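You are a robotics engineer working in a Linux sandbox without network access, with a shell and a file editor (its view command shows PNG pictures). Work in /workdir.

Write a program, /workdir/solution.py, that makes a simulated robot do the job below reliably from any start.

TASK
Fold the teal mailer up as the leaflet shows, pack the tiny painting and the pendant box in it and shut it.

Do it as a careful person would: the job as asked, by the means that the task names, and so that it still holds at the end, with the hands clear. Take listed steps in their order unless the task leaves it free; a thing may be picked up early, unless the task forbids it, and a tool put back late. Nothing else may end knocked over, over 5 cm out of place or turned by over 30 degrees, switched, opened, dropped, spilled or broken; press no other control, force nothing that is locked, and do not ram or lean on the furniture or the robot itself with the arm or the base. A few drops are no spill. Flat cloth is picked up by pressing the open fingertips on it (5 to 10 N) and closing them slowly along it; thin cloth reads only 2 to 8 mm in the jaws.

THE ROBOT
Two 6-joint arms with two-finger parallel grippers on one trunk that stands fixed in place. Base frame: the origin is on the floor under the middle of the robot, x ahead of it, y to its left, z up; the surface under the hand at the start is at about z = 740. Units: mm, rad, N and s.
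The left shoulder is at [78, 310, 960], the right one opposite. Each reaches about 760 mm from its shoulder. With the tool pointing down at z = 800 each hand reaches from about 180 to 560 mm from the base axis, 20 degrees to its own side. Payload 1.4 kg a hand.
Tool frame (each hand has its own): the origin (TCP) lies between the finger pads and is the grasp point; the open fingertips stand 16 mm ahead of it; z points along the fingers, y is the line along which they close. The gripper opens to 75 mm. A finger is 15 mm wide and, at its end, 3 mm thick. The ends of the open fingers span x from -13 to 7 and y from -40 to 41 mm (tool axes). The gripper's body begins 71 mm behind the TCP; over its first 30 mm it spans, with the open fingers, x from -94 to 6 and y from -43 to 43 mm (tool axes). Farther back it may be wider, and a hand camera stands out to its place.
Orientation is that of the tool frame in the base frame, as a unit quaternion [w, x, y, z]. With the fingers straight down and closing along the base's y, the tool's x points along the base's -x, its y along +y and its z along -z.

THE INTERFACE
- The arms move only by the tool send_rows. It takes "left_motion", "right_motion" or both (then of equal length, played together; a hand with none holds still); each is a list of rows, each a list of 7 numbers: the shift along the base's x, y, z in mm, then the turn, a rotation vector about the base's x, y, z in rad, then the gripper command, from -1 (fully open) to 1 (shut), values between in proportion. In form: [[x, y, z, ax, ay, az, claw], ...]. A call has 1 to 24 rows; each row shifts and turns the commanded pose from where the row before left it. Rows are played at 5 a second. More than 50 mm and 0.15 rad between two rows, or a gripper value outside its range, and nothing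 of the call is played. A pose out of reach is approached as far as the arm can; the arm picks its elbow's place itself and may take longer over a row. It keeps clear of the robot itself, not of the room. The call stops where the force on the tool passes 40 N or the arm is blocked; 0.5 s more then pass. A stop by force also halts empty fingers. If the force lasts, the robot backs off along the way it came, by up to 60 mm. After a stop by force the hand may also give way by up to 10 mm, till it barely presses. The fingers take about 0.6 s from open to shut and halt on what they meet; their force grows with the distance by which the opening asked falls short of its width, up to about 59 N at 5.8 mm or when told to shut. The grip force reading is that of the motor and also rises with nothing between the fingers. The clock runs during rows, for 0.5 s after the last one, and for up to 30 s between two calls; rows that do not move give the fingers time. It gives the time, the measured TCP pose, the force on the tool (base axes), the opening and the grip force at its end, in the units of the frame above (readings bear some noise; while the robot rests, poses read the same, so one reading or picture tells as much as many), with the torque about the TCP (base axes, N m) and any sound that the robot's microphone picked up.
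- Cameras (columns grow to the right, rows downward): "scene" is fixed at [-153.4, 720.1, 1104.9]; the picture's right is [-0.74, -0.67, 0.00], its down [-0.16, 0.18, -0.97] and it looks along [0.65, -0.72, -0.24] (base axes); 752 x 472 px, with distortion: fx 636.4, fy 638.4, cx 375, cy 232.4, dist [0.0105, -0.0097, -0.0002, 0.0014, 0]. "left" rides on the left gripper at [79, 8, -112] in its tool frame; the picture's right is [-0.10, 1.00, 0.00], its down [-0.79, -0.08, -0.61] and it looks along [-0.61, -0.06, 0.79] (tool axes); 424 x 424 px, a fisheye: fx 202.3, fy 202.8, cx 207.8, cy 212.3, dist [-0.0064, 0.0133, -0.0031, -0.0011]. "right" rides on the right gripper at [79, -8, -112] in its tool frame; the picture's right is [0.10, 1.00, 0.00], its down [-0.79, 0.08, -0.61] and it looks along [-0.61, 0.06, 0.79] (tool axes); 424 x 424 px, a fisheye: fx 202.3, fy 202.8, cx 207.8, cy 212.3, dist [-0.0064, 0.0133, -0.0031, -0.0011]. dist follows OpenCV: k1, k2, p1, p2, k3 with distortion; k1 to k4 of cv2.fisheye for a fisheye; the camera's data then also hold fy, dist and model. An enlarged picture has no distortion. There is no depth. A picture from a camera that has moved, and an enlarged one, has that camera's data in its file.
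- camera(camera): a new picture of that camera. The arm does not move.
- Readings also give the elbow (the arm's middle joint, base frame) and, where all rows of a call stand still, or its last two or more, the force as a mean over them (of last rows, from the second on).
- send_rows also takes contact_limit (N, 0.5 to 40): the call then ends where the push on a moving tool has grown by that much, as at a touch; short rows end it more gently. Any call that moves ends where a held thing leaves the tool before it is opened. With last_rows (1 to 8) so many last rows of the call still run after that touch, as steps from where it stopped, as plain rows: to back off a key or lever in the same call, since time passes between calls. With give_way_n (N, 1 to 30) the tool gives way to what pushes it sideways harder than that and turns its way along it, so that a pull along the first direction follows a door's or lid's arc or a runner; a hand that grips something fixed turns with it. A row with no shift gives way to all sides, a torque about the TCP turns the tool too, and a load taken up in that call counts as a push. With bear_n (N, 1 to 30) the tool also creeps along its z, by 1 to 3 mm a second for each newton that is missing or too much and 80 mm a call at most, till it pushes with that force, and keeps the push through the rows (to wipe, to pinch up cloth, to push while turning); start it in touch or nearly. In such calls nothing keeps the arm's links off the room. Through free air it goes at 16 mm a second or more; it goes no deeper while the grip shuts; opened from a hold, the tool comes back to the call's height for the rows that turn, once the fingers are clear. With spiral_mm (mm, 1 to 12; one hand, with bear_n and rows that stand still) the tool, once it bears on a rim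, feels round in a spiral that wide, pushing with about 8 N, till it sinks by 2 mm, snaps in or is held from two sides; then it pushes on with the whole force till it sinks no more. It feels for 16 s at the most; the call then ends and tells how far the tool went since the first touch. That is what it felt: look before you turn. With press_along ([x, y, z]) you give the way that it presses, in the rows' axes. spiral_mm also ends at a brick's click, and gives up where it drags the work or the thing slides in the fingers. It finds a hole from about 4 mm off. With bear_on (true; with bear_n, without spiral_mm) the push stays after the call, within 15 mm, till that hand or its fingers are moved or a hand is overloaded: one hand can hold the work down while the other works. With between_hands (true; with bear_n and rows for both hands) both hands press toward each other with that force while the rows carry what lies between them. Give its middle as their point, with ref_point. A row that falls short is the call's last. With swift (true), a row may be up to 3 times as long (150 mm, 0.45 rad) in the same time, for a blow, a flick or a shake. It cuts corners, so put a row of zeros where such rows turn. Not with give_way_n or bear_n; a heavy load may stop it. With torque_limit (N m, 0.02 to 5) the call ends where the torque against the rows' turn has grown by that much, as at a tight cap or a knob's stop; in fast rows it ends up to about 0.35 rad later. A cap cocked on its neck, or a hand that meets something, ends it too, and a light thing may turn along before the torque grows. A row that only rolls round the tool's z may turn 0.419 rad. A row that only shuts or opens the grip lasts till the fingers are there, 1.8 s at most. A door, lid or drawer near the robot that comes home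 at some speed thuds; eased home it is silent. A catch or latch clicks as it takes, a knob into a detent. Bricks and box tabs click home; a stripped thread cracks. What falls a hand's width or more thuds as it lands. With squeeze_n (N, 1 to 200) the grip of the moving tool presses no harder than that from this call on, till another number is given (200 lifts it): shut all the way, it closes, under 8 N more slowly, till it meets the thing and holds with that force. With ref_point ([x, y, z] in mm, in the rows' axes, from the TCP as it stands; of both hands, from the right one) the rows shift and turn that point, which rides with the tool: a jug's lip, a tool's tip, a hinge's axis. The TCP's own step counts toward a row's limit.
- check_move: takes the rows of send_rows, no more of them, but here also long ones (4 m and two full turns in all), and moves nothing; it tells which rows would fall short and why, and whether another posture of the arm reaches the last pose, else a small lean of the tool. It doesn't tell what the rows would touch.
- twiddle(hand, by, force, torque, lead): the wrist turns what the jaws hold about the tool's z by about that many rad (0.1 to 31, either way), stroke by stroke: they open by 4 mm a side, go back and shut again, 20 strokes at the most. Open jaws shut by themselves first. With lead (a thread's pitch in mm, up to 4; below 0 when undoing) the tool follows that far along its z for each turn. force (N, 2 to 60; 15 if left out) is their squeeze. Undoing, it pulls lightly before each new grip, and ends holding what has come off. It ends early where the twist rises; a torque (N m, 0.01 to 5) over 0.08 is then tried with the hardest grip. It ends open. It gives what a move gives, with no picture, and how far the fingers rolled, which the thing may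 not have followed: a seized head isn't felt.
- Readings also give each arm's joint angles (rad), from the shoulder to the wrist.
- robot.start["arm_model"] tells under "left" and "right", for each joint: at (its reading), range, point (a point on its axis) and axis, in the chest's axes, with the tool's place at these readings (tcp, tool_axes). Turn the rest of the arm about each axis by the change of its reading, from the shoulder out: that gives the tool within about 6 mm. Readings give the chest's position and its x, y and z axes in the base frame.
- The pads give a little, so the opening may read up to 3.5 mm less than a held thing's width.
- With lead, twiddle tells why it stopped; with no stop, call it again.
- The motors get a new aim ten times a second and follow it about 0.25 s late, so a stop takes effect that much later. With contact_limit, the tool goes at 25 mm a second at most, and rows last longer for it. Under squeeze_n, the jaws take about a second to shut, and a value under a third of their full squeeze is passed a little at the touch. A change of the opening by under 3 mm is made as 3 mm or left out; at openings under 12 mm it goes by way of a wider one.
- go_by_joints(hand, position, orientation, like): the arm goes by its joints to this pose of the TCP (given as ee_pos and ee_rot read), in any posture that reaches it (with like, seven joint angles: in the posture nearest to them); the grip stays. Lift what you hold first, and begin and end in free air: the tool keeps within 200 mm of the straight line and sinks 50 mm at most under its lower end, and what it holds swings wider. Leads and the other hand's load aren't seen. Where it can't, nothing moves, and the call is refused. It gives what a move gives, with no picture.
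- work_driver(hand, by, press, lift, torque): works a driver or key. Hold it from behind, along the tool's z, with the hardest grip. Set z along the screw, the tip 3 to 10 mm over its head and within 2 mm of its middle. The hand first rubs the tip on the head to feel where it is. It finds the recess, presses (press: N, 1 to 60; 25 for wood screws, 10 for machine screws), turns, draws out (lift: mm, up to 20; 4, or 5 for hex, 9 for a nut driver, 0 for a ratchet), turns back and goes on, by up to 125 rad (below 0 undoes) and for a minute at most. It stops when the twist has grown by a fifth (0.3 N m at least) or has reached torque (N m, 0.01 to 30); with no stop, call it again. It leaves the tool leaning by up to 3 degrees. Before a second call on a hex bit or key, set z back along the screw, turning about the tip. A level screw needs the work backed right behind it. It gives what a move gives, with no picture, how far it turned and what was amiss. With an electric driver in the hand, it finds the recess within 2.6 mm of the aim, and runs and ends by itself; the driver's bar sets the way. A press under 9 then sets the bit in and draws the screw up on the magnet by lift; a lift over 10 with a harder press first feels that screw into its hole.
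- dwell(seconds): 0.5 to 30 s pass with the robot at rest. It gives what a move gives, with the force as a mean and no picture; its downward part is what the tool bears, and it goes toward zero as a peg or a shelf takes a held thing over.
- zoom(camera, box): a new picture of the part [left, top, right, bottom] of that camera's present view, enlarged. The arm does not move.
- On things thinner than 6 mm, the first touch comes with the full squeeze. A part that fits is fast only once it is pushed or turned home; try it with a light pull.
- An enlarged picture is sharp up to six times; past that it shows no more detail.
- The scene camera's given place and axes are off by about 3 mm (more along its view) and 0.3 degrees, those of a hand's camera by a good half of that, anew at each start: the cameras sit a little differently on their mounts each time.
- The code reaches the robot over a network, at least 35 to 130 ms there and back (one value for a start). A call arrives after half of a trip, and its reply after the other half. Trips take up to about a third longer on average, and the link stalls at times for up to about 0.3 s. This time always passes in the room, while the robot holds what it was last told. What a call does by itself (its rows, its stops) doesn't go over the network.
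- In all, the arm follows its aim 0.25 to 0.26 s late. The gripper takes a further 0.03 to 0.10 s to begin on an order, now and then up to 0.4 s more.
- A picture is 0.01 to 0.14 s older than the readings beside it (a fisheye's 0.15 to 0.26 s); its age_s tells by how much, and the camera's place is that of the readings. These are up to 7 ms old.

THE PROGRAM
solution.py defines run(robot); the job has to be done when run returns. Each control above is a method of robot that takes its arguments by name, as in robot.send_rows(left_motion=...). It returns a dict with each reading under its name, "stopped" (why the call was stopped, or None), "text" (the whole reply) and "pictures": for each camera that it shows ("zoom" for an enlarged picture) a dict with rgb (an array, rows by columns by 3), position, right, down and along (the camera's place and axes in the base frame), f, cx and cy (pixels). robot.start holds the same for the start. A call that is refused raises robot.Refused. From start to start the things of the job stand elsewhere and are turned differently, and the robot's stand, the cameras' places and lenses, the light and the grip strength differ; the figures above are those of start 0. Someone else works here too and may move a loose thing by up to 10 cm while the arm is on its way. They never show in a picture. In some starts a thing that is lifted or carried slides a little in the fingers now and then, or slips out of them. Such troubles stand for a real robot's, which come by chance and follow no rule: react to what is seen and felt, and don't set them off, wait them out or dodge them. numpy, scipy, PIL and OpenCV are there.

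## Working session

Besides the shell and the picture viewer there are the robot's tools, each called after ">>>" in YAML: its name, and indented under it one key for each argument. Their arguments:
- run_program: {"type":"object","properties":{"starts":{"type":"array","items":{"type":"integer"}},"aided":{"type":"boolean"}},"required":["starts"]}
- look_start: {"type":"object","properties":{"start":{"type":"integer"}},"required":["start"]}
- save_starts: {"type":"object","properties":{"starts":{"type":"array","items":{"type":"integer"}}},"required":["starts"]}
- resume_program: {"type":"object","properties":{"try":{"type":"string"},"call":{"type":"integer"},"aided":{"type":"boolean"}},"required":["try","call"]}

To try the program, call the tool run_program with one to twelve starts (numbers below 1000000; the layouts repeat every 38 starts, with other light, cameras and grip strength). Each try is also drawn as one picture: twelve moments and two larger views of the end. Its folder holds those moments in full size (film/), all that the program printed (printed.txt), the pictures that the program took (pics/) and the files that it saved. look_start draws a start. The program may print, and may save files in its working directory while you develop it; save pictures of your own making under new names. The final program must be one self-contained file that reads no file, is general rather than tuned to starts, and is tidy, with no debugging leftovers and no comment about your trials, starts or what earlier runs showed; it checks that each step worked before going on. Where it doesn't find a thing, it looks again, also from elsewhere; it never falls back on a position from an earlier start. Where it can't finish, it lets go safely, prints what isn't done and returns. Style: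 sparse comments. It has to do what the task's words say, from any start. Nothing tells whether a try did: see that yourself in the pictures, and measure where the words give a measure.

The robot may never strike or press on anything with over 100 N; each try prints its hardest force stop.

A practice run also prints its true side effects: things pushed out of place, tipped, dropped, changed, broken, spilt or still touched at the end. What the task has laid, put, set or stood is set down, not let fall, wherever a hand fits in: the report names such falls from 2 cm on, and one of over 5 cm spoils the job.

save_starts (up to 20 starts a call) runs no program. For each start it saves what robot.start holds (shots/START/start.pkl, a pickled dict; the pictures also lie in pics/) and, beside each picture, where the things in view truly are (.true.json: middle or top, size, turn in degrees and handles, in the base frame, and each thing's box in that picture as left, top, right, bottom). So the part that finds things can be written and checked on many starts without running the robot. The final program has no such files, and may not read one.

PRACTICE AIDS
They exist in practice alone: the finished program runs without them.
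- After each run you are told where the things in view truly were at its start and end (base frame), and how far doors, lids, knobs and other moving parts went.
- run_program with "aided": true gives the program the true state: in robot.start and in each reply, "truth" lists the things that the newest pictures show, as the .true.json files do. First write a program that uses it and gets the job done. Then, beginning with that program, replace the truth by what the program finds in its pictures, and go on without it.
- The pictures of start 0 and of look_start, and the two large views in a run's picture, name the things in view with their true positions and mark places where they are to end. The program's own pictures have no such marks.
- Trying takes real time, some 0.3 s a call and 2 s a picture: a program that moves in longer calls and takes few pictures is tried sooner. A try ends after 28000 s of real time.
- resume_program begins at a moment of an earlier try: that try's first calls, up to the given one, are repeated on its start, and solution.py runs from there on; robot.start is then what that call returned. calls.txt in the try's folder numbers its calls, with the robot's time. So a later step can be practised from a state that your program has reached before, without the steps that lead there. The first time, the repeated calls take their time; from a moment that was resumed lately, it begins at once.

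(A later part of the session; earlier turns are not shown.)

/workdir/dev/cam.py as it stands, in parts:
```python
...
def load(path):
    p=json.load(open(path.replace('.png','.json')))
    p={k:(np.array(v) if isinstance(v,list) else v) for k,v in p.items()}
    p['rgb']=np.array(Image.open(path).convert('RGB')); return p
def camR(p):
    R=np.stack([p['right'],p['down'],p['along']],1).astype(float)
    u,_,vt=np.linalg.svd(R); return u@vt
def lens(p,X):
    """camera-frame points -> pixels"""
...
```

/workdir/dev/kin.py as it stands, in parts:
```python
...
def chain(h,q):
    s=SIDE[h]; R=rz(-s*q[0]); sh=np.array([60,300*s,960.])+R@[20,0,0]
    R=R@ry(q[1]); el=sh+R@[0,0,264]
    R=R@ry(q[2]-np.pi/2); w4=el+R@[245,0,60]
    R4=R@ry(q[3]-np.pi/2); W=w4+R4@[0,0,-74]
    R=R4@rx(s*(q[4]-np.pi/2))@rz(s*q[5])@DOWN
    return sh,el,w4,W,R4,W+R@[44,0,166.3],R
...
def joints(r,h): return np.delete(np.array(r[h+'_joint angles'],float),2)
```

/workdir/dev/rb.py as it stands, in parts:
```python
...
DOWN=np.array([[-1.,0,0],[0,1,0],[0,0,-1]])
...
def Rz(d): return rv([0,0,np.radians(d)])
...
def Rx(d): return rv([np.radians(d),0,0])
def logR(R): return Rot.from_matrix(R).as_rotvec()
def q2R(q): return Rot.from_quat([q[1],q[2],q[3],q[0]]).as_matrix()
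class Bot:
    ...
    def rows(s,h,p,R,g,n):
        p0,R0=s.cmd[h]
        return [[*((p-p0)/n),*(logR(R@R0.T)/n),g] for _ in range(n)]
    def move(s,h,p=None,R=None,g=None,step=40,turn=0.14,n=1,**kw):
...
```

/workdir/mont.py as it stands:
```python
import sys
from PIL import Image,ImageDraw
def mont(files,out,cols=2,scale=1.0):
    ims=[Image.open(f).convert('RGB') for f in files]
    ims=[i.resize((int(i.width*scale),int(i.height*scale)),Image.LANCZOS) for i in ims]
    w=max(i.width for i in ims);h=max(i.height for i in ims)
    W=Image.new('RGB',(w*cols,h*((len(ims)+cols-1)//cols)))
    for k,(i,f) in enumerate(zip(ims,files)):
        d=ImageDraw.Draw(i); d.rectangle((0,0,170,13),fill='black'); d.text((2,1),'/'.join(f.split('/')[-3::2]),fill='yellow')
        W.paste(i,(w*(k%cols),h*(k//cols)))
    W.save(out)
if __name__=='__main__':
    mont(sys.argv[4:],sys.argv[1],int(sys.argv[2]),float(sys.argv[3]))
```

View /workdir/v/a.png

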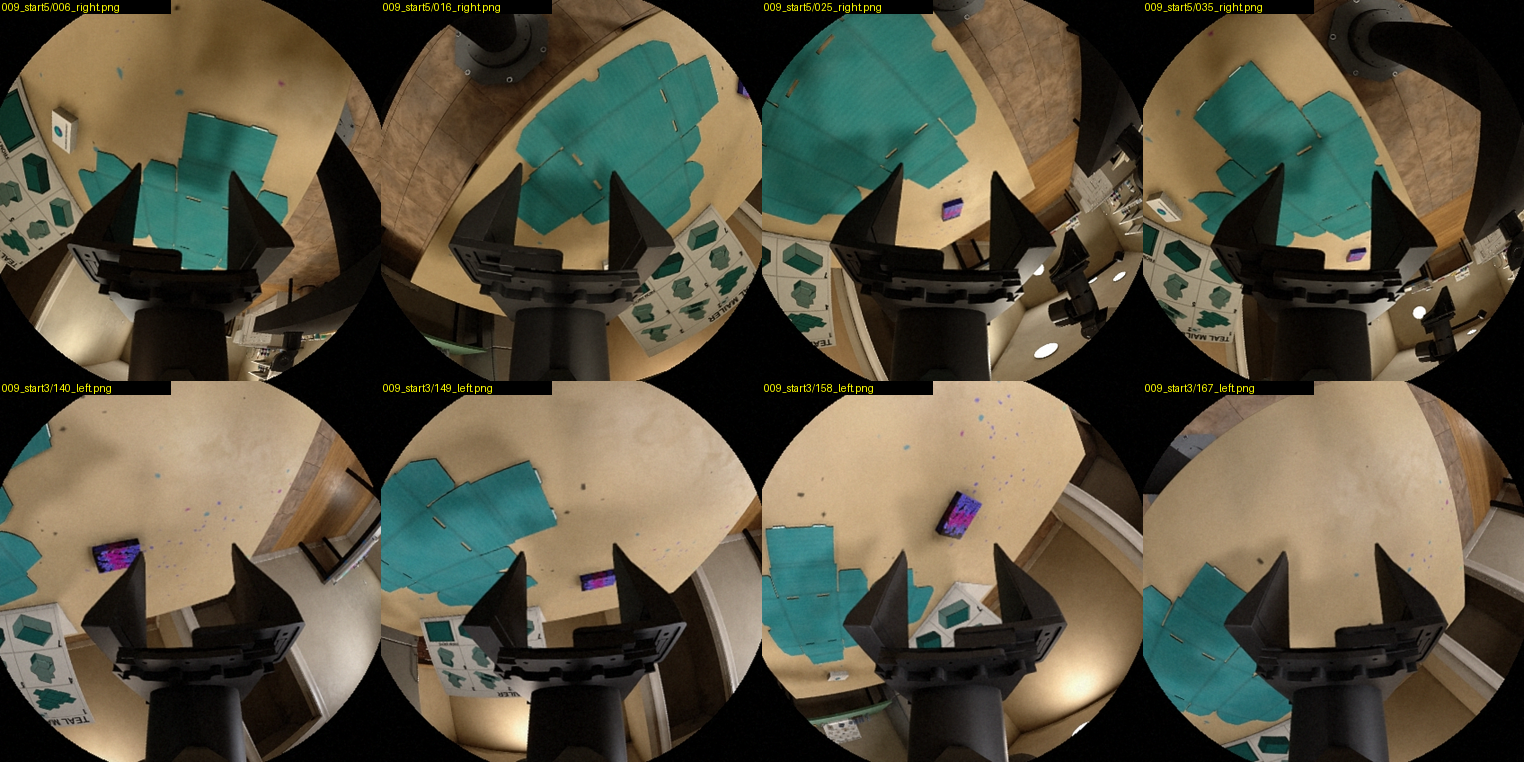

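```bash
cd /workdir; cat > dev/model.py <<'E'
import numpy as np
def arc(c,r,a0,a1,n): return [(c[0]+r*np.cos(a),c[1]+r*np.sin(a)) for a in np.radians(np.linspace(a0,a1,n))]
HALF_OUTLINE=(arc((0,-113),10.5,90,0,5)+[(85.5,-113),(85.5,-111),(110,-109.3),(134.7,-95.2),(134.7,-60.5),(131.7,-57.3)],
  [(134.7,-55),(148,-55),(148,-51.5),(211,-48),(211,48),(148,51.5),(148,55),(134.7,55)],
  [(131.7,57.3),(134.7,60.5),(134.7,95.2),(110,109.3),(90,110.7)],
  [(86,117.8),(96.7,124.3),(108.3,135),(118.3,147.7),(126,160.7),(126,193.3),(77.5,210.7),(77.5,217.5),(72.5,217.5)]+arc((50.5,248.3),22,0,90,7)+[(0,270.3)])
def outline(step=4.):
    P,N=[],[]
    for poly in HALF_OUTLINE:
        poly=np.array(poly,float)
        for a,b in zip(poly[:-1],poly[1:]):
            L=np.linalg.norm(b-a); t=(b-a)/L
            if L<6 and np.abs(t).max()>0.995: continue
            n=max(1,int(L/step))
            for k in (np.arange(n)+.5)/n:
                p=a+k*(b-a)
                if p[0]>210 and 16<abs(p[1])<41: continue
                for s in(1,-1): P.append([s*p[0],p[1],1.5]); N.append([s*t[1],-t[0],0])
    return np.array(P),np.array(N)
E
cat > dev/track.py <<'E'
import numpy as np, cv2
from scipy.ndimage import map_coordinates
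from scipy.optimize import least_squares
from scipy.spatial.transform import Rotation as Rot
from cam import *; import model, kin
def rv(v): return Rot.from_rotvec(np.asarray(v,float)).as_matrix()
def tealness(rgb):
    f=rgb.astype(np.float32); s=0.65*f[...,1]+0.35*f[...,2]-0.85*f[...,0]
    return np.maximum(s,0)
def hand_mask(p,h,width):
    """pixels hidden by the gripper"""
    s=kin.SIDE[h]; m=np.zeros(p['rgb'].shape[:2],np.uint8)
    Rc=np.array([[-0.10*s,0.995,0],[-0.79,-0.08*s,-0.61],[-0.61,-0.06*s,0.79]]).T; c=np.array([79,8*s,-112.])
    w=width/2
    parts=[[(x,sy*(w+y),z) for x,y,z in [(9,-2,18),(9,6,18),(-9,-2,18),(-9,6,18),(10,-2,-70),(10,30,-70),(10,30,-50),(-95,-2,-60),(-95,30,-60)]] for sy in(1,-1)]
    parts.append([(x,y,z) for x in(12,-100) for y in(-w-32,w+32,-52,52) for z in(-62,-100)])
    parts.append([(x,y,z) for x in(-10,-80) for y in(-36,36) for z in(-90,-200)])
    for P in parts:
        P=np.array(P,float); P=np.concatenate([P]+[(P[:,None]*t+P[None]*(1-t)).reshape(-1,3) for t in(.25,.5)])
        cv2.fillConvexPoly(m,cv2.convexHull(lens(p,(P-c)@Rc).astype(np.int32)),1)
    yy,xx=np.indices(m.shape); m[np.hypot(xx-p['cx'],yy-p['cy'])>216]=1
    return m
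def find_edges(S,mask,q,n,rad):
    t=np.arange(-rad-3,rad+3.01,0.5); X=q[:,None]+t[None,:,None]*n[:,None]
    v=map_coordinates(S,[X[...,1],X[...,0]],order=1,cval=0)
    bad=map_coordinates(mask,[X[...,1],X[...,0]],order=0,cval=1)>0
    inn=(v[:,0:-12]+v[:,1:-11]+v[:,2:-10])/3; out=(v[:,10:-2]+v[:,11:-1]+v[:,12:])/3
    tt=t[6:-6]; ok=(inn>12)&(out<0.3*inn)&~bad[:,:-12]&~bad[:,12:]&~bad[:,6:-6]
    sc=np.where(ok,(v[:,4:-8]-v[:,8:-4])/(inn+5)*(1-0.3*np.abs(tt)/rad),0)
    k=sc.argmax(1); i=np.arange(len(q)); good=sc[i,k]>0.3
    seg=v[i[:,None],k[:,None]+np.arange(13)]; a=inn[i,k][:,None]; b=out[i,k][:,None]
    fr=np.clip((seg[:,2:11]-b)/(a-b+1e-6),0,1.15).sum(1)*0.5
    return tt[k]-2.25+fr,good
def fit_cam(p,mask,P,N,R0,c0,radii=(25,16,10,6,4,3)):
    S=cv2.GaussianBlur(tealness(p['rgb']),(0,0),0.6); R,c=R0,c0
    for rad in radii:
        q=lens(p,(P-c)@R); tg=lens(p,(P+np.cross([0,0,1],N)-c)@R)-q; n=np.stack([tg[:,1],-tg[:,0]],1); n/=np.linalg.norm(n,axis=1)[:,None]
        n*=np.sign(((lens(p,(P+N-c)@R)-q)*n).sum(1))[:,None]
        d,g=find_edges(S,mask,q,n,rad)
        if g.sum()<20: return None
        tq=(q+d[:,None]*n)[g]; nn=n[g]; PP=P[g]
        f=lambda x: np.r_[((lens(p,(PP-c0-x[3:])@(rv(x[:3])@R0))-tq)*nn).sum(1),x[:3]/0.1*rad/3,x[3:]/20*rad/3]
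        sol=least_squares(f,np.r_[Rot.from_matrix(R@R0.T).as_rotvec(),c-c0],loss='cauchy',f_scale=max(0.5,rad/5),x_scale=[.01]*3+[2]*3)
        R=rv(sol.x[:3])@R0; c=c0+sol.x[3:]
    res=sol.fun[:-6]
    return R,c,(PP,tq,nn,res)
E
cat > t.py <<'E'
import sys,glob; sys.path.insert(0,'dev')
from rb import *; from track import *
np.set_printoptions(precision=1)
P0,N0=model.outline(); out={}
for run,c,yaw in(('009_start5',(424,-20),-95),('009_start3',(418,-116),-83)):
    log=pickle.load(open(f'runs/{run}/log.pkl','rb')); pics=[f for f in sorted(glob.glob(f'runs/{run}/pics/*t.png')) if '/000_' not in f]
    P=P0@Rz(yaw).T+[*c,741.5]; N=N0@Rz(yaw).T; out[run]=[]
    for k,(f,(h,tag,cmd,r)) in enumerate(zip(pics,[l for l in log if l[1]=='pic'])):
        p=load(f); m=hand_mask(p,h,75); R0=camR(p); c0=p['position']
        o=fit_cam(p,m,P,N,R0,c0)
        if o is None: continue
        R,cc,(PP,tq,nn,res)=o; dR=R@R0.T; tcp=np.array(r[h+'_ee_pos']); Rt=q2R(r[h+'_ee_rot'])
        print(h[0],len(res),'%.2f'%np.median(abs(res)),'dcam',cc-c0,'dtcp',cc+dR@(tcp-c0)-tcp,'rot',np.degrees(logR(dR)),'tool',np.degrees(Rt.T@logR(dR)),np.degrees(kin.joints(r,h)))
        out[run].append((h,r,cmd,{a:b for a,b in p.items() if a!='rgb'},R,cc,PP,tq,nn,res))
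        if k<4 and run=='009_start5':
            im=cv2.resize(p['rgb'],None,fx=2,fy=2); im[cv2.resize(m,None,fx=2,fy=2)>0]//=2
            for q in lens(p,(P-cc)@R): cv2.circle(im,tuple((q*2+.5).astype(int)),1,(255,0,0),-1)
            Image.fromarray(im).save(f'v/f{k}.png')
pickle.dump(out,open('calib.pkl','wb'))
E
python3 t.py; python3 mont.py v/a.png 2 0.8 v/f0.png v/f1.png
```

```text
r 126 0.17 dcam [2.2 0.3 7.1] dtcp [ 0.3 -1.9  4.3] rot [-2.1 -0.9  2.1] tool [ 0.7  1.3 -2.7] [ 18.6  21.6 118.6  21.2  87.3 -63.8]
r 243 0.11 dcam [-5.6 -1.1 -0.8] dtcp [-1.3 -2.   1.9] rot [-1.8 -1.6  2.3] tool [ 0.3 -1.9 -2.7] [ 22.8  17.2 118.   36.   79.4  73. ]
r 143 0.08 dcam [ 1.7 -3.1 -1.8] dtcp [ 1.  -3.2 -2.3] rot [-1.2 -2.4  2. ] tool [ 1.8  0.2 -2.8] [35.7 42.7 73.9 49.8 61.7 -4. ]
r 148 0.10 dcam [ 2.1 -2.8  3.3] dtcp [ 0.1 -2.5  2.7] rot [-1.  -1.4  2.6] tool [ 1.2  0.4 -2.8] [ 26.2  25.  105.9  43.4  74.3 -20.3]
r 214 0.10 dcam [-2.4 -1.5  2.9] dtcp [-1.6  0.8  3.7] rot [-1.6 -0.4  2.6] tool [ 0.9 -0.7 -2.9] [19.2 29.5 89.  50.2 98.3 22.3]
r 248 0.10 dcam [ 2.2 -1.6  4.1] dtcp [-0.3 -1.2  2.7] rot [-1.5 -1.3  2.3] tool [ 0.9  0.6 -2.9] [ 17.5  25.3 108.1  29.1  74.9 -34.9]
r 298 0.12 dcam [-3.5 -1.6 -1.1] dtcp [-2.7  0.1  1.6] rot [-1.9 -1.7  1.6] tool [ 0.5 -0.6 -2.9] [  0.   16.9 144.  -13.   59.5  29.5]
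r 196 0.11 dcam [-0.5 -2.5  5.1] dtcp [-1.1 -1.7  4.5] rot [-2.5 -0.3  1.7] tool [ 1.3 -0.2 -2.7] [ 35.2  23.9 113.2  18.  124.9 -11.2]
r 203 0.12 dcam [-2.8 -3.5  0.2] dtcp [-0.2 -1.1  2.7] rot [-2.  -0.4  2.4] tool [ 0.7 -1.7 -2.5] [ 40.6  28.8 104.5  47.5 120.9  57.3]
r 113 0.07 dcam [-2.9 -1.   2.4] dtcp [-0.3  1.2  4. ] rot [-1.3 -0.2  2.4] tool [ 0.8 -1.5 -2.2] [ 29.4  24.3 101.4  61.9 120.5  38.2]
r 153 0.10 dcam [ 0.8 -4.6 -1. ] dtcp [ 0.4 -4.5 -1. ] rot [-1.1 -2.4  1.8] tool [ 1.7 -0.  -2.7] [34.6 28.6 93.6 41.9 55.8  8.3]
r 185 0.08 dcam [ 0.1 -5.  -2.1] dtcp [-0.2 -4.1 -1.2] rot [-1.6 -2.3  2. ] tool [ 1.6 -0.4 -3.1] [ 38.2  28.7 107.4  20.   70.7  19.3]
r 184 0.08 dcam [-1.3 -0.9  0.4] dtcp [-0.3  0.3  1.3] rot [-1.6 -0.8  2.8] tool [ 1.6 -0.9 -2.8] [36.5 58.8 52.4 70.2 99.1 22.8]
r 42 0.10 dcam [-3.6  2.7  3.8] dtcp [-2.1  1.3  3.8] rot [-1.5 -1.5  2.5] tool [ 2.4  0.2 -2.1] [ 30.5  22.7 105.4  55.1 105.5 -32.4]
l 131 0.11 dcam [-1.8  3.7  3.4] dtcp [-2.8  3.6  2.1] rot [ 1.7  1.5 -1.3] tool [-1.4  0.5  2.1] [ 17.3  46.   65.1  60.3 114.4  30.6]
l 230 0.15 dcam [-1.3  5.4  1. ] dtcp [-1.6  5.9  0.5] rot [ 2.6  0.2 -1.3] tool [-1.9  0.1  2.3] [ 34.5  24.3 110.2  27.8 105.7  32.5]
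l 187 0.13 dcam [1.  2.9 5.2] dtcp [-1.2  4.   1.8] rot [ 2.3  0.6 -1.3] tool [-0.4  1.3  2.3] [ 24.9  31.8  90.8  29.9 104.1 -30.5]
l 120 0.13 dcam [3.3 1.7 6.4] dtcp [1.7 2.2 5.6] rot [ 1.4  1.  -2. ] tool [-1.3  0.6  2.2] [ 26.5  47.8  78.1  67.2 111.    7. ]
l 180 0.14 dcam [-1.1  3.8  4.1] dtcp [-2.8  3.8  2.5] rot [ 1.8  0.8 -1.9] tool [-1.5  0.8  2.2] [15.1 29.6 90.2 51.4 91.6 13.3]
l 180 0.11 dcam [4.1 3.4 7.1] dtcp [1.1 4.8 4.8] rot [ 1.7  1.  -1.6] tool [-0.5  1.4  2. ] [ 20.   42.7  64.9  66.6 102.8 -26.6]
l 171 0.12 dcam [2.  4.7 3.3] dtcp [0.3 5.8 1.4] rot [ 2.   0.5 -1.6] tool [-1.5  1.   1.9] [25.9 54.5 59.4 57.5 95.1  6.4]
l 181 0.09 dcam [-0.2  6.1 -3.7] dtcp [-0.3  6.8 -4.3] rot [ 2.7 -0.2 -0.9] tool [-1.9  0.   2.1] [ 30.9  31.5 102.7  10.6  90.1  38.5]
l 280 0.11 dcam [6.  3.8 2.9] dtcp [ 4.   6.5 -0.2] rot [ 1.6 -0.5 -1.5] tool [-0.1  1.7  1.5] [ 33.1  19.1 103.7  49.1  74.6 -54.4]
l 259 0.12 dcam [3.4 4.6 3.8] dtcp [0.2 5.3 1. ] rot [ 1.6  0.3 -1.7] tool [-0.3  1.6  1.7] [ 10.2  39.   80.8  49.4  75.2 -37.5]
l 142 0.07 dcam [5.4 4.  0.9] dtcp [ 3.8  6.4 -2.3] rot [ 1.8 -1.1 -1.7] tool [-1.2  1.7  1.8] [ 44.4  41.3  86.6  42.3  72.  -23.2]
l 163 0.11 dcam [2.7 2.4 4.7] dtcp [0.3 3.9 1.2] rot [ 2.2  0.3 -1.4] tool [-0.1  1.4  2.3] [ 28.   29.9 108.1  14.9  98.8 -41.2]
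l 240 0.13 dcam [-0.2  3.   1.8] dtcp [-1.6  3.1  1. ] rot [ 1.1 -0.3 -2.1] tool [-1.5  0.5  1.8] [ 5.7 42.4 86.4 58.5 64.   8.1]
l 221 0.10 dcam [2.3 5.9 4. ] dtcp [1.7 7.3 0.7] rot [ 3.1 -0.5 -0.8] tool [-1.   1.2  2.8] [ 53.4  30.9  96.6  17.  122.5 -18.1]
r 195 0.11 dcam [-0.4 -4.8  0.3] dtcp [-2.  -4.4  0.1] rot [ 0.3  1.3 -0.3] tool [-1.2 -0.1  0.5] [ 18.4  21.6 119.   20.7  87.2 -64.1]
r 175 0.06 dcam [ 3.5 -2.5  2.9] dtcp [ 1.7 -3.9  2.3] rot [-0.4  0.8 -0.5] tool [0.8 0.  0.6] [ 22.7  17.3 118.4  35.6  79.6  73. ]
r 154 0.06 dcam [ 1.3 -5.5  4.6] dtcp [ 0.1 -6.7  2.1] rot [-0.8  1.4 -0.3] tool [-0.2  1.3  1. ] [35.6 42.3 74.7 49.3 61.6 -4. ]
r 215 0.08 dcam [-0.6 -2.8  4.3] dtcp [-2.1 -3.   3.4] rot [-0.   1.1 -0.2] tool [-0.7  0.7  0.5] [ 26.1  24.4 106.5  43.4  74.  -20.4]
r 255 0.11 dcam [0.1 1.1 3.6] dtcp [-1.3  1.4  2. ] rot [ 0.3  0.9 -0.1] tool [-0.2  0.9  0.1] [19.1 29.2 90.  49.4 98.4 22.1]
r 249 0.07 dcam [-1.1 -2.5  2.3] dtcp [-2.7 -2.2  1.4] rot [0.3 1.2 0. ] tool [-1.1  0.5  0.5] [ 17.2  24.6 109.1  28.6  75.  -35. ]
r 261 0.06 dcam [ 0.8 -1.3  3.9] dtcp [-0.  -0.6  2.4] rot [0.6 0.8 0. ] tool [-0.2  0.8  0.7] [  0.4  17.6 143.7 -13.5  59.9  29.9]
r 194 0.10 dcam [ 0.4 -3.5 -0.6] dtcp [-0.7 -3.1 -2.3] rot [0.2 0.9 0.1] tool [-0.7  0.5 -0.2] [ 35.2  23.9 113.3  18.  124.8 -11.3]
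r 253 0.13 dcam [ 2.  -3.8  1.2] dtcp [ 1.1 -4.7  0.4] rot [-0.1  0.5 -0.4] tool [0.4 0.5 0.1] [ 40.9  28.7 104.5  48.1 121.1  57.7]
r 187 0.09 dcam [ 1.  -0.2  0.8] dtcp [ 0.6 -0.3  0.4] rot [ 0.3  0.1 -0.3] tool [-0.3  0.3  0.3] [ 29.4  24.  101.8  62.  120.3  38.4]
r 91 0.04 dcam [ 0.4 -5.2  4.9] dtcp [-0.2 -6.4  2.6] rot [-0.7  1.2 -0.5] tool [0.1 0.8 1.2] [34.4 28.4 94.  41.4 56.1  8.6]
r 114 0.05 dcam [ 0.1 -5.9  2.1] dtcp [-0.7 -6.7  0.3] rot [-0.4  0.9 -0.3] tool [0.1 0.8 0.6] [ 38.1  29.1 107.3  19.4  70.6  19.3]
r 216 0.10 dcam [ 0.6 -0.7  2.7] dtcp [-1.1 -1.3  1.4] rot [-0.2  0.9 -0.2] tool [-0.1  0.9  0.1] [36.3 57.9 52.6 70.  99.2 22.7]
r 122 0.07 dcam [-0.5 -2.3  2.5] dtcp [-2.  -1.9  2.1] rot [ 0.3  0.8 -0.3] tool [-0.9  0.2  0.1] [ 30.2  22.4 105.7  54.7 105.5 -32.7]
l 90 0.17 dcam [-5.9 -0.4  4. ] dtcp [-4.4 -0.3  6.1] rot [ 3.6  0.5 -2.6] tool [-2.6 -1.3  3.4] [ 17.5  45.7  65.6  60.3 114.3  30.6]
l 145 0.09 dcam [-4.7  1.8 -1. ] dtcp [-2.8  1.8  2.2] rot [ 4.4 -1.6 -2.6] tool [-3.  -1.9  4. ] [ 34.5  24.5 110.2  27.5 105.8  32.5]
l 162 0.10 dcam [-2.4 -2.6 10.6] dtcp [-3.5  0.3  7. ] rot [ 4.5 -0.8 -2.1] tool [-2.5  1.6  4. ] [ 24.8  31.9  91.1  29.4 104.2 -30.5]
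l 81 0.08 dcam [-0.7 -2.3  3.7] dtcp [ 1.4 -1.   5. ] rot [ 2.7 -0.6 -3.7] tool [-3.4 -0.8  3. ] [ 26.7  48.   78.3  67.1 110.9   7. ]
l 169 0.10 dcam [-5.3  0.9  3.4] dtcp [-4.6  2.   3.9] rot [ 3.7 -0.8 -3.2] tool [-3.2 -0.6  3.7] [15.2 29.9 90.  51.6 91.5 13.4]
l 141 0.10 dcam [ 1.3 -2.  10.9] dtcp [-0.3  1.4  8.7] rot [ 3.6 -0.3 -3.1] tool [-2.8  1.6  3.6] [ 19.9  42.6  65.3  66.4 102.7 -26.7]
l 143 0.09 dcam [-0.9  1.3  3.8] dtcp [-0.5  3.3  3.6] rot [ 3.8 -1.1 -2.9] tool [-3.4 -0.   3.5] [25.7 54.7 59.5 57.6 95.1  6. ]
l 202 0.09 dcam [-3.7  2.1 -5.6] dtcp [-2.3  3.5 -2.8] rot [ 4.6 -2.2 -1.3] tool [-3.  -1.7  4. ] [ 31.   31.6 102.1  11.4  90.1  38.3]
l 251 0.11 dcam [ 4.  -1.1  6.4] dtcp [2.7 4.  0.5] rot [ 2.9 -2.6 -2.9] tool [-1.8  3.   3.4] [ 33.1  18.9 104.1  49.4  74.8 -54.5]
l 180 0.12 dcam [1.6 0.6 7.5] dtcp [-1.3  2.8  3.1] rot [ 3.5 -1.3 -3. ] tool [-2.2  2.1  3.7] [ 10.4  39.   81.   48.9  75.5 -37.5]
l 231 0.10 dcam [ 3.8 -0.7  1.8] dtcp [ 3.1  3.1 -3.1] rot [ 2.9 -3.5 -3.2] tool [-3.4  2.2  3.8] [ 44.3  41.8  85.8  42.9  71.9 -23. ]
l 141 0.14 dcam [-1.8 -3.  10. ] dtcp [-2.7  0.8  5.5] rot [ 4.3 -1.4 -2.2] tool [-2.2  2.1  4. ] [ 28.1  29.9 107.8  15.3  98.8 -41. ]
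l 214 0.10 dcam [-3.8  1.3  0.3] dtcp [-3.5  2.5 -0.1] rot [ 2.6 -1.9 -3.8] tool [-3.2 -0.4  3.8] [ 5.7 42.2 86.8 58.6 64.1  8.1]
l 234 0.11 dcam [-3.1  0.4  6. ] dtcp [-2.2  3.   3.7] rot [ 4.9 -2.5 -1. ] tool [-3.3  1.1  4.4] [ 53.2  30.6  96.7  17.4 122.1 -18.2]
```

View /workdir/v/a.png

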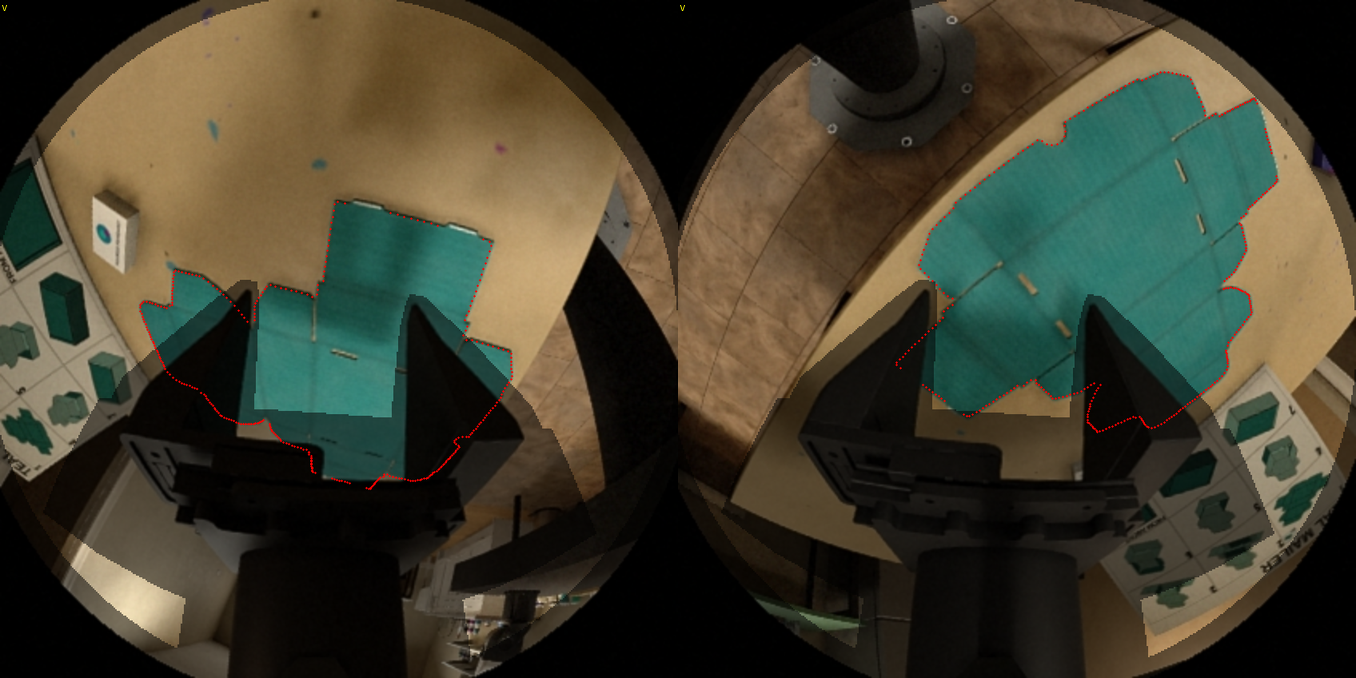

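```bash
cd /workdir; cat > t.py <<'E'
import sys,glob; sys.path.insert(0,'dev')
from rb import *; from track import *
np.set_printoptions(precision=2)
out=pickle.load(open('calib.pkl','rb'))
def jac(h,q):
    p,R=kin.fk(h,q); J=np.zeros((6,6))
    for i in range(6):
        d=np.zeros(6); d[i]=1e-5; p2,R2=kin.fk(h,q+d); J[:3,i]=(p2-p)/1e-5; J[3:,i]=logR(R2@R.T)/1e-5
    return J
def grav(h,q):
    def U(q):
        sh,el,w4,W,R4,p,R=kin.chain(h,q)
        return 9.81e-3*(1.47*(sh[2]+el[2])/2+0.98*(el[2]+w4[2])/2+0.47*(w4[2]*.3+W[2]*.7)+0.4*W[2]+0.75*(p+R@[-40,0,-85])[2])
    return -np.array([(U(q+1e-5*e)-U(q))/1e-5 for e in np.eye(6)])
for mode in (0,1,2):
 for run,L in out.items():
  for hh in('right','left'):
    D=[]
    for h,r,cmd,p,R,cc,PP,tq,nn,res in L:
        if h!=hh or len(res)<100: continue
        tcp=np.array(r[h+'_ee_pos']); Rt=q2R(r[h+'_ee_rot']); q=kin.joints(r,h); e=kin.ik(h,*cmd)[0]-q
        D.append((q,tcp,Rt,p,R,cc,grav(h,q),e,jac(h,q)))
    def f(x):
        o=[]
        for q,tcp,Rt,p,R,cc,g,e,J in D:
            dq=x[:6].copy()
            if mode>=1: dq+=np.r_[0,x[15:20]]*g
            if mode>=2: dq+=x[20:26]*np.tanh(e/0.005)
            d=J@dq; dR=rv(d[3:]); t2=tcp+d[:3]; R2=dR@Rt
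            c=t2+R2@(Rt.T@(p['position']-tcp)+x[6:9]); Rc=R2@rv(x[9:12])@Rt.T@camR(p)
            Rb=rv([0,0,x[14]]); c0=np.array([420,-70,0]); c=Rb@(c-c0)+c0+[x[12],x[13],0]; Rc=Rb@Rc
            l=Rc.T@(t2-c) ; l=camR(p).T@(tcp-p['position'])
            o.append(np.r_[(cc+R@l)-(c+Rc@l),logR(R@Rc.T)*200])
        return np.r_[np.ravel(o),x[6:9]/2,x[9:12]/0.004,x[12:14]/0.5,x[14]/0.008,x[15:]/0.03]
    s=least_squares(f,np.zeros(26),x_scale='jac'); o=s.fun[:6*len(D)].reshape(-1,6)
    print(mode,run,hh,'rms',o.std(0),'off',np.degrees(s.x[:6]),'cam',s.x[6:9],np.degrees(s.x[9:12]),'\n    flex',np.degrees(s.x[15:20]),'bl',np.degrees(s.x[20:]))
print(D[0][6],D[1][6])
E
python3 t.py
```

```text
0 009_start5 right rms [0.58 1.31 1.26 0.95 0.62 0.6 ] off [ 0.53 -0.13  0.38 -0.44  1.56 -2.19] cam [ 0.94  0.92 -3.37] [-0.03 -0.06 -0.03] 
    flex [0. 0. 0. 0. 0.] bl [0. 0. 0. 0. 0. 0.]
0 009_start5 left rms [0.81 1.22 1.05 0.72 0.61 0.58] off [ 0.02  0.46 -0.53  1.17  1.21 -1.81] cam [ 1.22  0.35 -2.31] [-0.12 -0.03 -0.01] 
    flex [0. 0. 0. 0. 0.] bl [0. 0. 0. 0. 0. 0.]
0 009_start3 right rms [0.67 1.56 0.64 0.81 0.63 0.47] off [-0.6   0.19 -0.06  0.8  -0.26  0.63] cam [ 0.19  1.58 -2.29] [-0.16 -0.15 -0.04] 
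    flex [0. 0. 0. 0. 0.] bl [0. 0. 0. 0. 0. 0.]
0 009_start3 left rms [0.99 1.14 1.91 1.1  0.56 0.73] off [ 1.1   0.29 -0.38  0.52  3.37 -3.22] cam [ 1.13 -1.03 -3.04] [-0.13 -0.15  0.03] 
    flex [0. 0. 0. 0. 0.] bl [0. 0. 0. 0. 0. 0.]
1 009_start5 right rms [0.6  1.24 0.83 0.87 0.63 0.61] off [ 0.52 -1.32  0.7  -0.37  1.51 -2.24] cam [ 0.84  0.93 -2.47] [ 0.01 -0.09 -0.03] 
    flex [ 0.11 -0.05  0.3   0.29  0.33] bl [0. 0. 0. 0. 0. 0.]
1 009_start5 left rms [0.82 1.15 0.95 0.58 0.59 0.56] off [ 0.05  0.81 -1.52  1.28  1.22 -1.8 ] cam [ 1.3   0.46 -1.27] [-0.15 -0.01 -0.01] 
    flex [-0.04  0.17  0.25  0.53  0.18] bl [0. 0. 0. 0. 0. 0.]
1 009_start3 right rms [0.69 1.53 0.61 0.55 0.57 0.49] off [-0.61 -0.38 -0.14  0.89 -0.29  0.58] cam [ 0.1   1.58 -1.3 ] [-0.13 -0.16 -0.04] 
    flex [0.04 0.02 0.34 0.6  0.35] bl [0. 0. 0. 0. 0. 0.]
1 009_start3 left rms [0.97 1.16 1.77 1.05 0.56 0.74] off [ 1.18  0.92 -1.54  0.58  3.42 -3.14] cam [ 1.35 -0.71 -2.22] [-0.11 -0.14  0.01] 
    flex [-0.06  0.19  0.31  0.07 -0.07] bl [0. 0. 0. 0. 0. 0.]
2 009_start5 right rms [0.44 0.69 0.86 0.88 0.64 0.62] off [ 0.52 -1.26  0.69 -0.24  1.5  -2.25] cam [ 0.97  0.75 -2.23] [ 0.02 -0.08 -0.03] 
    flex [ 0.11 -0.06  0.33  0.25  0.36] bl [-0.22 -0.06 -0.06  0.09 -0.   -0.05]
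2 009_start5 left rms [0.67 0.97 0.9  0.56 0.61 0.35] off [ 0.11  0.8  -1.64  1.09  1.21 -1.78] cam [ 1.79  0.46 -1.43] [-0.13  0.05 -0.01] 
    flex [-0.03  0.17  0.25  0.22  0.14] bl [-0.2  -0.06 -0.06 -0.22 -0.09 -0.01]
2 009_start3 right rms [0.42 1.   0.6  0.49 0.56 0.51] off [-0.61 -0.06 -0.55  0.78 -0.3   0.59] cam [-0.04  1.42 -1.  ] [-0.12 -0.15 -0.04] 
    flex [0.04 0.09 0.36 0.46 0.31] bl [-0.25 -0.37  0.04 -0.16 -0.05 -0.06]
2 009_start3 left rms [0.77 0.7  1.52 0.94 0.66 0.59] off [ 1.23  0.86 -1.34  0.7   3.32 -3.31] cam [ 1.47 -0.44 -2.71] [-0.15 -0.05  0.01] 
    flex [-0.07  0.11  0.    0.06 -0.04] bl [-0.24  0.26  0.24  0.13 -0.01  0.02]
[-0.    8.54  4.96  0.48 -0.14  0.  ] [-0.   10.24  5.67  0.74 -0.14  0.01]
```

```bash
cd /workdir; cat > solution.py <<'E'
import sys; sys.path.insert(0,'/workdir/dev')
from rb import *; import kin
def run(robot):
    b=Bot(robot); log=[]
    def both(Q,n):
        T={h:kin.fk(h,Q[h]) for h in Q}
        b.r=robot.send_rows(**{h+'_motion':[[float(x) for x in r] for r in b.rows(h,*T[h],-1,n)] for h in Q})
        b.cmd.update(T); log.append((dict(Q),b.r))
    for x,y,tilt in((300,250,0),(480,120,25)):
        for h in('left','right'): b.move(h,[x,y*kin.SIDE[h],850],Rx(-tilt*kin.SIDE[h])@DOWN)
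        Q0={h:kin.ik(h,*b.cmd[h])[0] for h in b.cmd}
        seq=list(np.arange(0,3.1,.3))+list(np.arange(3,-3.1,-.3))+list(np.arange(-3,1.1,.3))
        for a in seq: both({h:Q0[h]+np.radians(a)*np.array([1,1,-1,1,1,1]) for h in Q0},1)
        for a,n in((5,8),(-5,16),(5,8),(-5,4),(5,2),(0,10)): both({h:Q0[h]+np.radians(a)*np.array([1,1,-1,1,1,1]) for h in Q0},n)
    pickle.dump(log,open('log.pkl','wb'))
E
cat > plot.py <<'E'
import numpy as np, cv2
def plot(series,out,cols=3,w=480,h=260):
    im=np.full((h*((len(series)+cols-1)//cols),w*cols,3),255,np.uint8); C=[(200,0,0),(0,0,220),(0,150,0),(0,140,200),(150,0,150),(0,0,0)]
    for k,(title,ys) in enumerate(series):
        ox,oy=w*(k%cols),h*(k//cols); ys=[y if isinstance(y,tuple) else (np.arange(len(y)),np.array(y)) for y in ys]
        lo=min(np.nanmin(y) for x,y in ys); hi=max(np.nanmax(y) for x,y in ys)+1e-9; x0=min(np.min(x) for x,y in ys); x1=max(np.max(x) for x,y in ys)+1e-9
        f=lambda x,y:(int(ox+45+(x-x0)/(x1-x0)*(w-55)),int(oy+h-22-(y-lo)/(hi-lo)*(h-42)))
        for t in np.linspace(lo,hi,5): cv2.line(im,f(x0,t),f(x1,t),(225,)*3); cv2.putText(im,'%.3g'%t,(ox+1,f(x0,t)[1]),0,.38,(0,0,0))
        for t in np.linspace(x0,x1,6): cv2.putText(im,'%.3g'%t,(f(t,lo)[0]-12,oy+h-6),0,.38,(0,0,0))
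        for (x,y),c in zip(ys,C*3):
            pts=[f(a,b) for a,b in zip(x,y) if np.isfinite(b)]
            cv2.polylines(im,[np.array(pts)],False,c,1,cv2.LINE_AA)
            for p in pts: cv2.circle(im,p,2,c,-1)
        cv2.putText(im,title,(ox+50,oy+14),0,.45,(0,0,0))
    cv2.imwrite(out,im)
E
```

```text
(no output)
```

>>> run_program:
  starts: [5,9]
  aided: true

```text
start 5: the program ran to its end; ended at 106 s after 108 calls; force stops 0; side effects: none; picture: runs/010_start5/film.png
truly, at the start (base frame, mm): teal mailer middle [424.0, -20.0, 741.0], turned -95.0 degrees; tiny painting middle [520.0, 312.0, 748.0], turned -130.0 degrees; teal mailer inside top [428.0, -20.0, 743.0], turned -95.0 degrees; pendant box middle [666.0, -204.0, 749.0], turned -121.0 degrees; teal mailer right inner wall middle [408.0, -202.0, 741.0], turned to 0.0 degrees (shut 90.0, open 0.0); teal mailer right wall top middle [411.0, -170.0, 741.0], turned to 0.0 degrees (shut 90.0, open 0.0); teal mailer left inner wall middle [440.0, 162.0, 741.0], turned to 0.0 degrees (shut 90.0, open 0.0); teal mailer right front ear middle [333.0, -121.0, 741.0], turned to -0.0 degrees (shut 90.0, open 0.0); teal mailer right outer wall middle [414.0, -137.0, 741.0], turned to -0.0 degrees (shut 90.0, open 0.0); teal mailer left wall top middle [437.0, 130.0, 741.0], turned to 0.0 degrees (shut 90.0, open 0.0); teal mailer left front ear middle [352.0, 96.0, 741.0], turned to -0.0 degrees (shut 90.0, open 0.0)
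truly, at the end (base frame, mm): teal mailer middle [424.0, -20.0, 741.0], turned -95.0 degrees; tiny painting middle [520.0, 312.0, 748.0], turned -130.0 degrees; teal mailer inside top [428.0, -20.0, 743.0], turned -95.0 degrees; pendant box middle [666.0, -204.0, 749.0], turned -121.0 degrees; teal mailer right back ear middle [496.0, -135.0, 741.0], turned to 0.0 degrees (shut 90.0, open 0.0); teal mailer left wall top middle [437.0, 130.0, 741.0], turned to 0.0 degrees (shut 90.0, open 0.0); teal mailer left outer wall middle [435.0, 98.0, 741.0], turned to -0.0 degrees (shut 90.0, open 0.0); teal mailer left inner wall middle [440.0, 162.0, 741.0], turned to 0.0 degrees (shut 90.0, open 0.0); teal mailer left back ear middle [516.0, 81.0, 741.0], turned to 0.0 degrees (shut 90.0, open 0.0); teal mailer right outer wall middle [414.0, -137.0, 741.0], turned to -0.0 degrees (shut 90.0, open 0.0); teal mailer right wall top middle [411.0, -170.0, 741.0], turned to 0.0 degrees (shut 90.0, open 0.0); teal mailer back wall middle [507.0, -27.0, 741.0], turned to -0.0 degrees (shut 90.0, open 0.0); teal mailer right lid wing middle [581.0, -133.0, 741.0], turned to 0.0 degrees (shut 90.0, open 0.0); teal mailer right inner wall middle [408.0, -202.0, 741.0], turned to 0.0 degrees (shut 90.0, open 0.0); teal mailer left front ear middle [352.0, 96.0, 741.0], turned to -0.0 degrees (shut 90.0, open 0.0); teal mailer left lid wing middle [598.0, 63.0, 741.0], turned to 0.0 degrees (shut 90.0, open 0.0)
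truly, parts that move: teal mailer right inner wall turns from 90 (shut) to 0 (open) degrees: 0 at the start, 0 to 0 on the way, 0 at the end; teal mailer right wall top turns from 90 (shut) to 0 (open) degrees: 0 at the start, 0 to 0 on the way, 0 at the end; teal mailer left inner wall turns from 90 (shut) to 0 (open) degrees: 0 at the start, 0 to 0 on the way, 0 at the end; teal mailer right front ear turns from 90 (shut) to 0 (open) degrees: -0 at the start, -0 to -0 on the way, -0 at the end; teal mailer right outer wall turns from 90 (shut) to 0 (open) degrees: -0 at the start, -0 to -0 on the way, -0 at the end; teal mailer left wall top turns from 90 (shut) to 0 (open) degrees: 0 at the start, 0 to 0 on the way, 0 at the end; teal mailer left front ear turns from 90 (shut) to 0 (open) degrees: -0 at the start, -0 to -0 on the way, -0 at the end; teal mailer left outer wall turns from 90 (shut) to 0 (open) degrees: -0 at the start, -0 to -0 on the way, -0 at the end

start 9: the program ran to its end; ended at 105 s after 108 calls; force stops 0; side effects: none; picture: runs/010_start9/film.png
truly, at the start (base frame, mm): teal mailer middle [428.0, -56.0, 741.0], turned -134.0 degrees; tiny painting middle [279.0, 111.0, 748.0], turned -140.0 degrees; teal mailer inside top [431.0, -59.0, 743.0], turned -134.0 degrees; pendant box middle [420.0, -343.0, 749.0], turned 180.0 degrees; teal mailer front wall middle [368.0, 2.0, 741.0], turned to 0.0 degrees (shut 90.0, open 0.0); teal mailer left front ear middle [445.0, 79.0, 741.0], turned to -0.0 degrees (shut 90.0, open 0.0); teal mailer right front ear middle [293.0, -76.0, 741.0], turned to -0.0 degrees (shut 90.0, open 0.0); teal mailer left outer wall middle [510.0, 28.0, 741.0], turned to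 -0.0 degrees (shut 90.0, open 0.0); teal mailer left wall top middle [533.0, 52.0, 741.0], turned to 0.0 degrees (shut 90.0, open 0.0); teal mailer left inner wall middle [556.0, 75.0, 741.0], turned to 0.0 degrees (shut 90.0, open 0.0); teal mailer right outer wall middle [345.0, -140.0, 741.0], turned to -0.0 degrees (shut 90.0, open 0.0); teal mailer right wall top middle [322.0, -164.0, 741.0], turned to 0.0 degrees (shut 90.0, open 0.0); teal mailer back wall middle [488.0, -115.0, 741.0], turned to -0.0 degrees (shut 90.0, open 0.0); teal mailer left back ear middle [562.0, -36.0, 741.0], turned to 0.0 degrees (shut 90.0, open 0.0); teal mailer right inner wall middle [300.0, -187.0, 741.0], turned to 0.0 degrees (shut 90.0, open 0.0); teal mailer right back ear middle [411.0, -191.0, 741.0], turned to 0.0 degrees (shut 90.0, open 0.0)
truly, at the end (base frame, mm): teal mailer middle [428.0, -56.0, 741.0], turned -134.0 degrees; tiny painting middle [279.0, 111.0, 748.0], turned -140.0 degrees; teal mailer inside top [431.0, -59.0, 743.0], turned -134.0 degrees; pendant box middle [420.0, -343.0, 749.0], turned 180.0 degrees; teal mailer back wall middle [488.0, -115.0, 741.0], turned to -0.0 degrees (shut 90.0, open 0.0); teal mailer left front ear middle [445.0, 79.0, 741.0], turned to -0.0 degrees (shut 90.0, open 0.0); teal mailer left wall top middle [533.0, 52.0, 741.0], turned to 0.0 degrees (shut 90.0, open 0.0); teal mailer left inner wall middle [556.0, 75.0, 741.0], turned to 0.0 degrees (shut 90.0, open 0.0); teal mailer lid middle [546.0, -172.0, 741.0], turned to -0.0 degrees (shut 90.0, open 0.0); teal mailer left outer wall middle [510.0, 28.0, 741.0], turned to -0.0 degrees (shut 90.0, open 0.0); teal mailer right back ear middle [411.0, -191.0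, 741.0], turned to 0.0 degrees (shut 90.0, open 0.0); teal mailer left back ear middle [562.0, -36.0, 741.0], turned to 0.0 degrees (shut 90.0, open 0.0); teal mailer right lid wing middle [477.0, -243.0, 741.0], turned to 0.0 degrees (shut 90.0, open 0.0); teal mailer right outer wall middle [345.0, -140.0, 741.0], turned to -0.0 degrees (shut 90.0, open 0.0); teal mailer left lid wing middle [615.0, -102.0, 741.0], turned to 0.0 degrees (shut 90.0, open 0.0); teal mailer front wall middle [368.0, 2.0, 741.0], turned to 0.0 degrees (shut 90.0, open 0.0)
truly, parts that move: teal mailer front wall turns from 90 (shut) to 0 (open) degrees: 0 at the start, 0 to 0 on the way, 0 at the end; teal mailer left front ear turns from 90 (shut) to 0 (open) degrees: -0 at the start, -0 to -0 on the way, -0 at the end; teal mailer right front ear turns from 90 (shut) to 0 (open) degrees: -0 at the start, -0 to -0 on the way, -0 at the end; teal mailer left outer wall turns from 90 (shut) to 0 (open) degrees: -0 at the start, -0 to -0 on the way, -0 at the end; teal mailer left wall top turns from 90 (shut) to 0 (open) degrees: 0 at the start, 0 to 0 on the way, 0 at the end; teal mailer left inner wall turns from 90 (shut) to 0 (open) degrees: 0 at the start, 0 to 0 on the way, 0 at the end; teal mailer right outer wall turns from 90 (shut) to 0 (open) degrees: -0 at the start, -0 to -0 on the way, -0 at the end; teal mailer right wall top turns from 90 (shut) to 0 (open) degrees: 0 at the start, 0 to 0 on the way, 0 at the end
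```

```bash
cd /workdir; cat > t.py <<'E'
import sys,glob; sys.path.insert(0,'dev')
from rb import *; import kin; from plot import plot
L=[pickle.load(open(f,'rb')) for f in sorted(glob.glob('runs/*/log.pkl'))[-2:]]
plot([('q%d cmd-meas'%(j+1),[[np.degrees(Q[h][j]-kin.joints(r,h)[j]) for Q,r in log] for log in L for h in('left','right')]) for j in range(6)],'v/a.png',2,720,280)
E
python3 t.py
```

```text
(no output)
```

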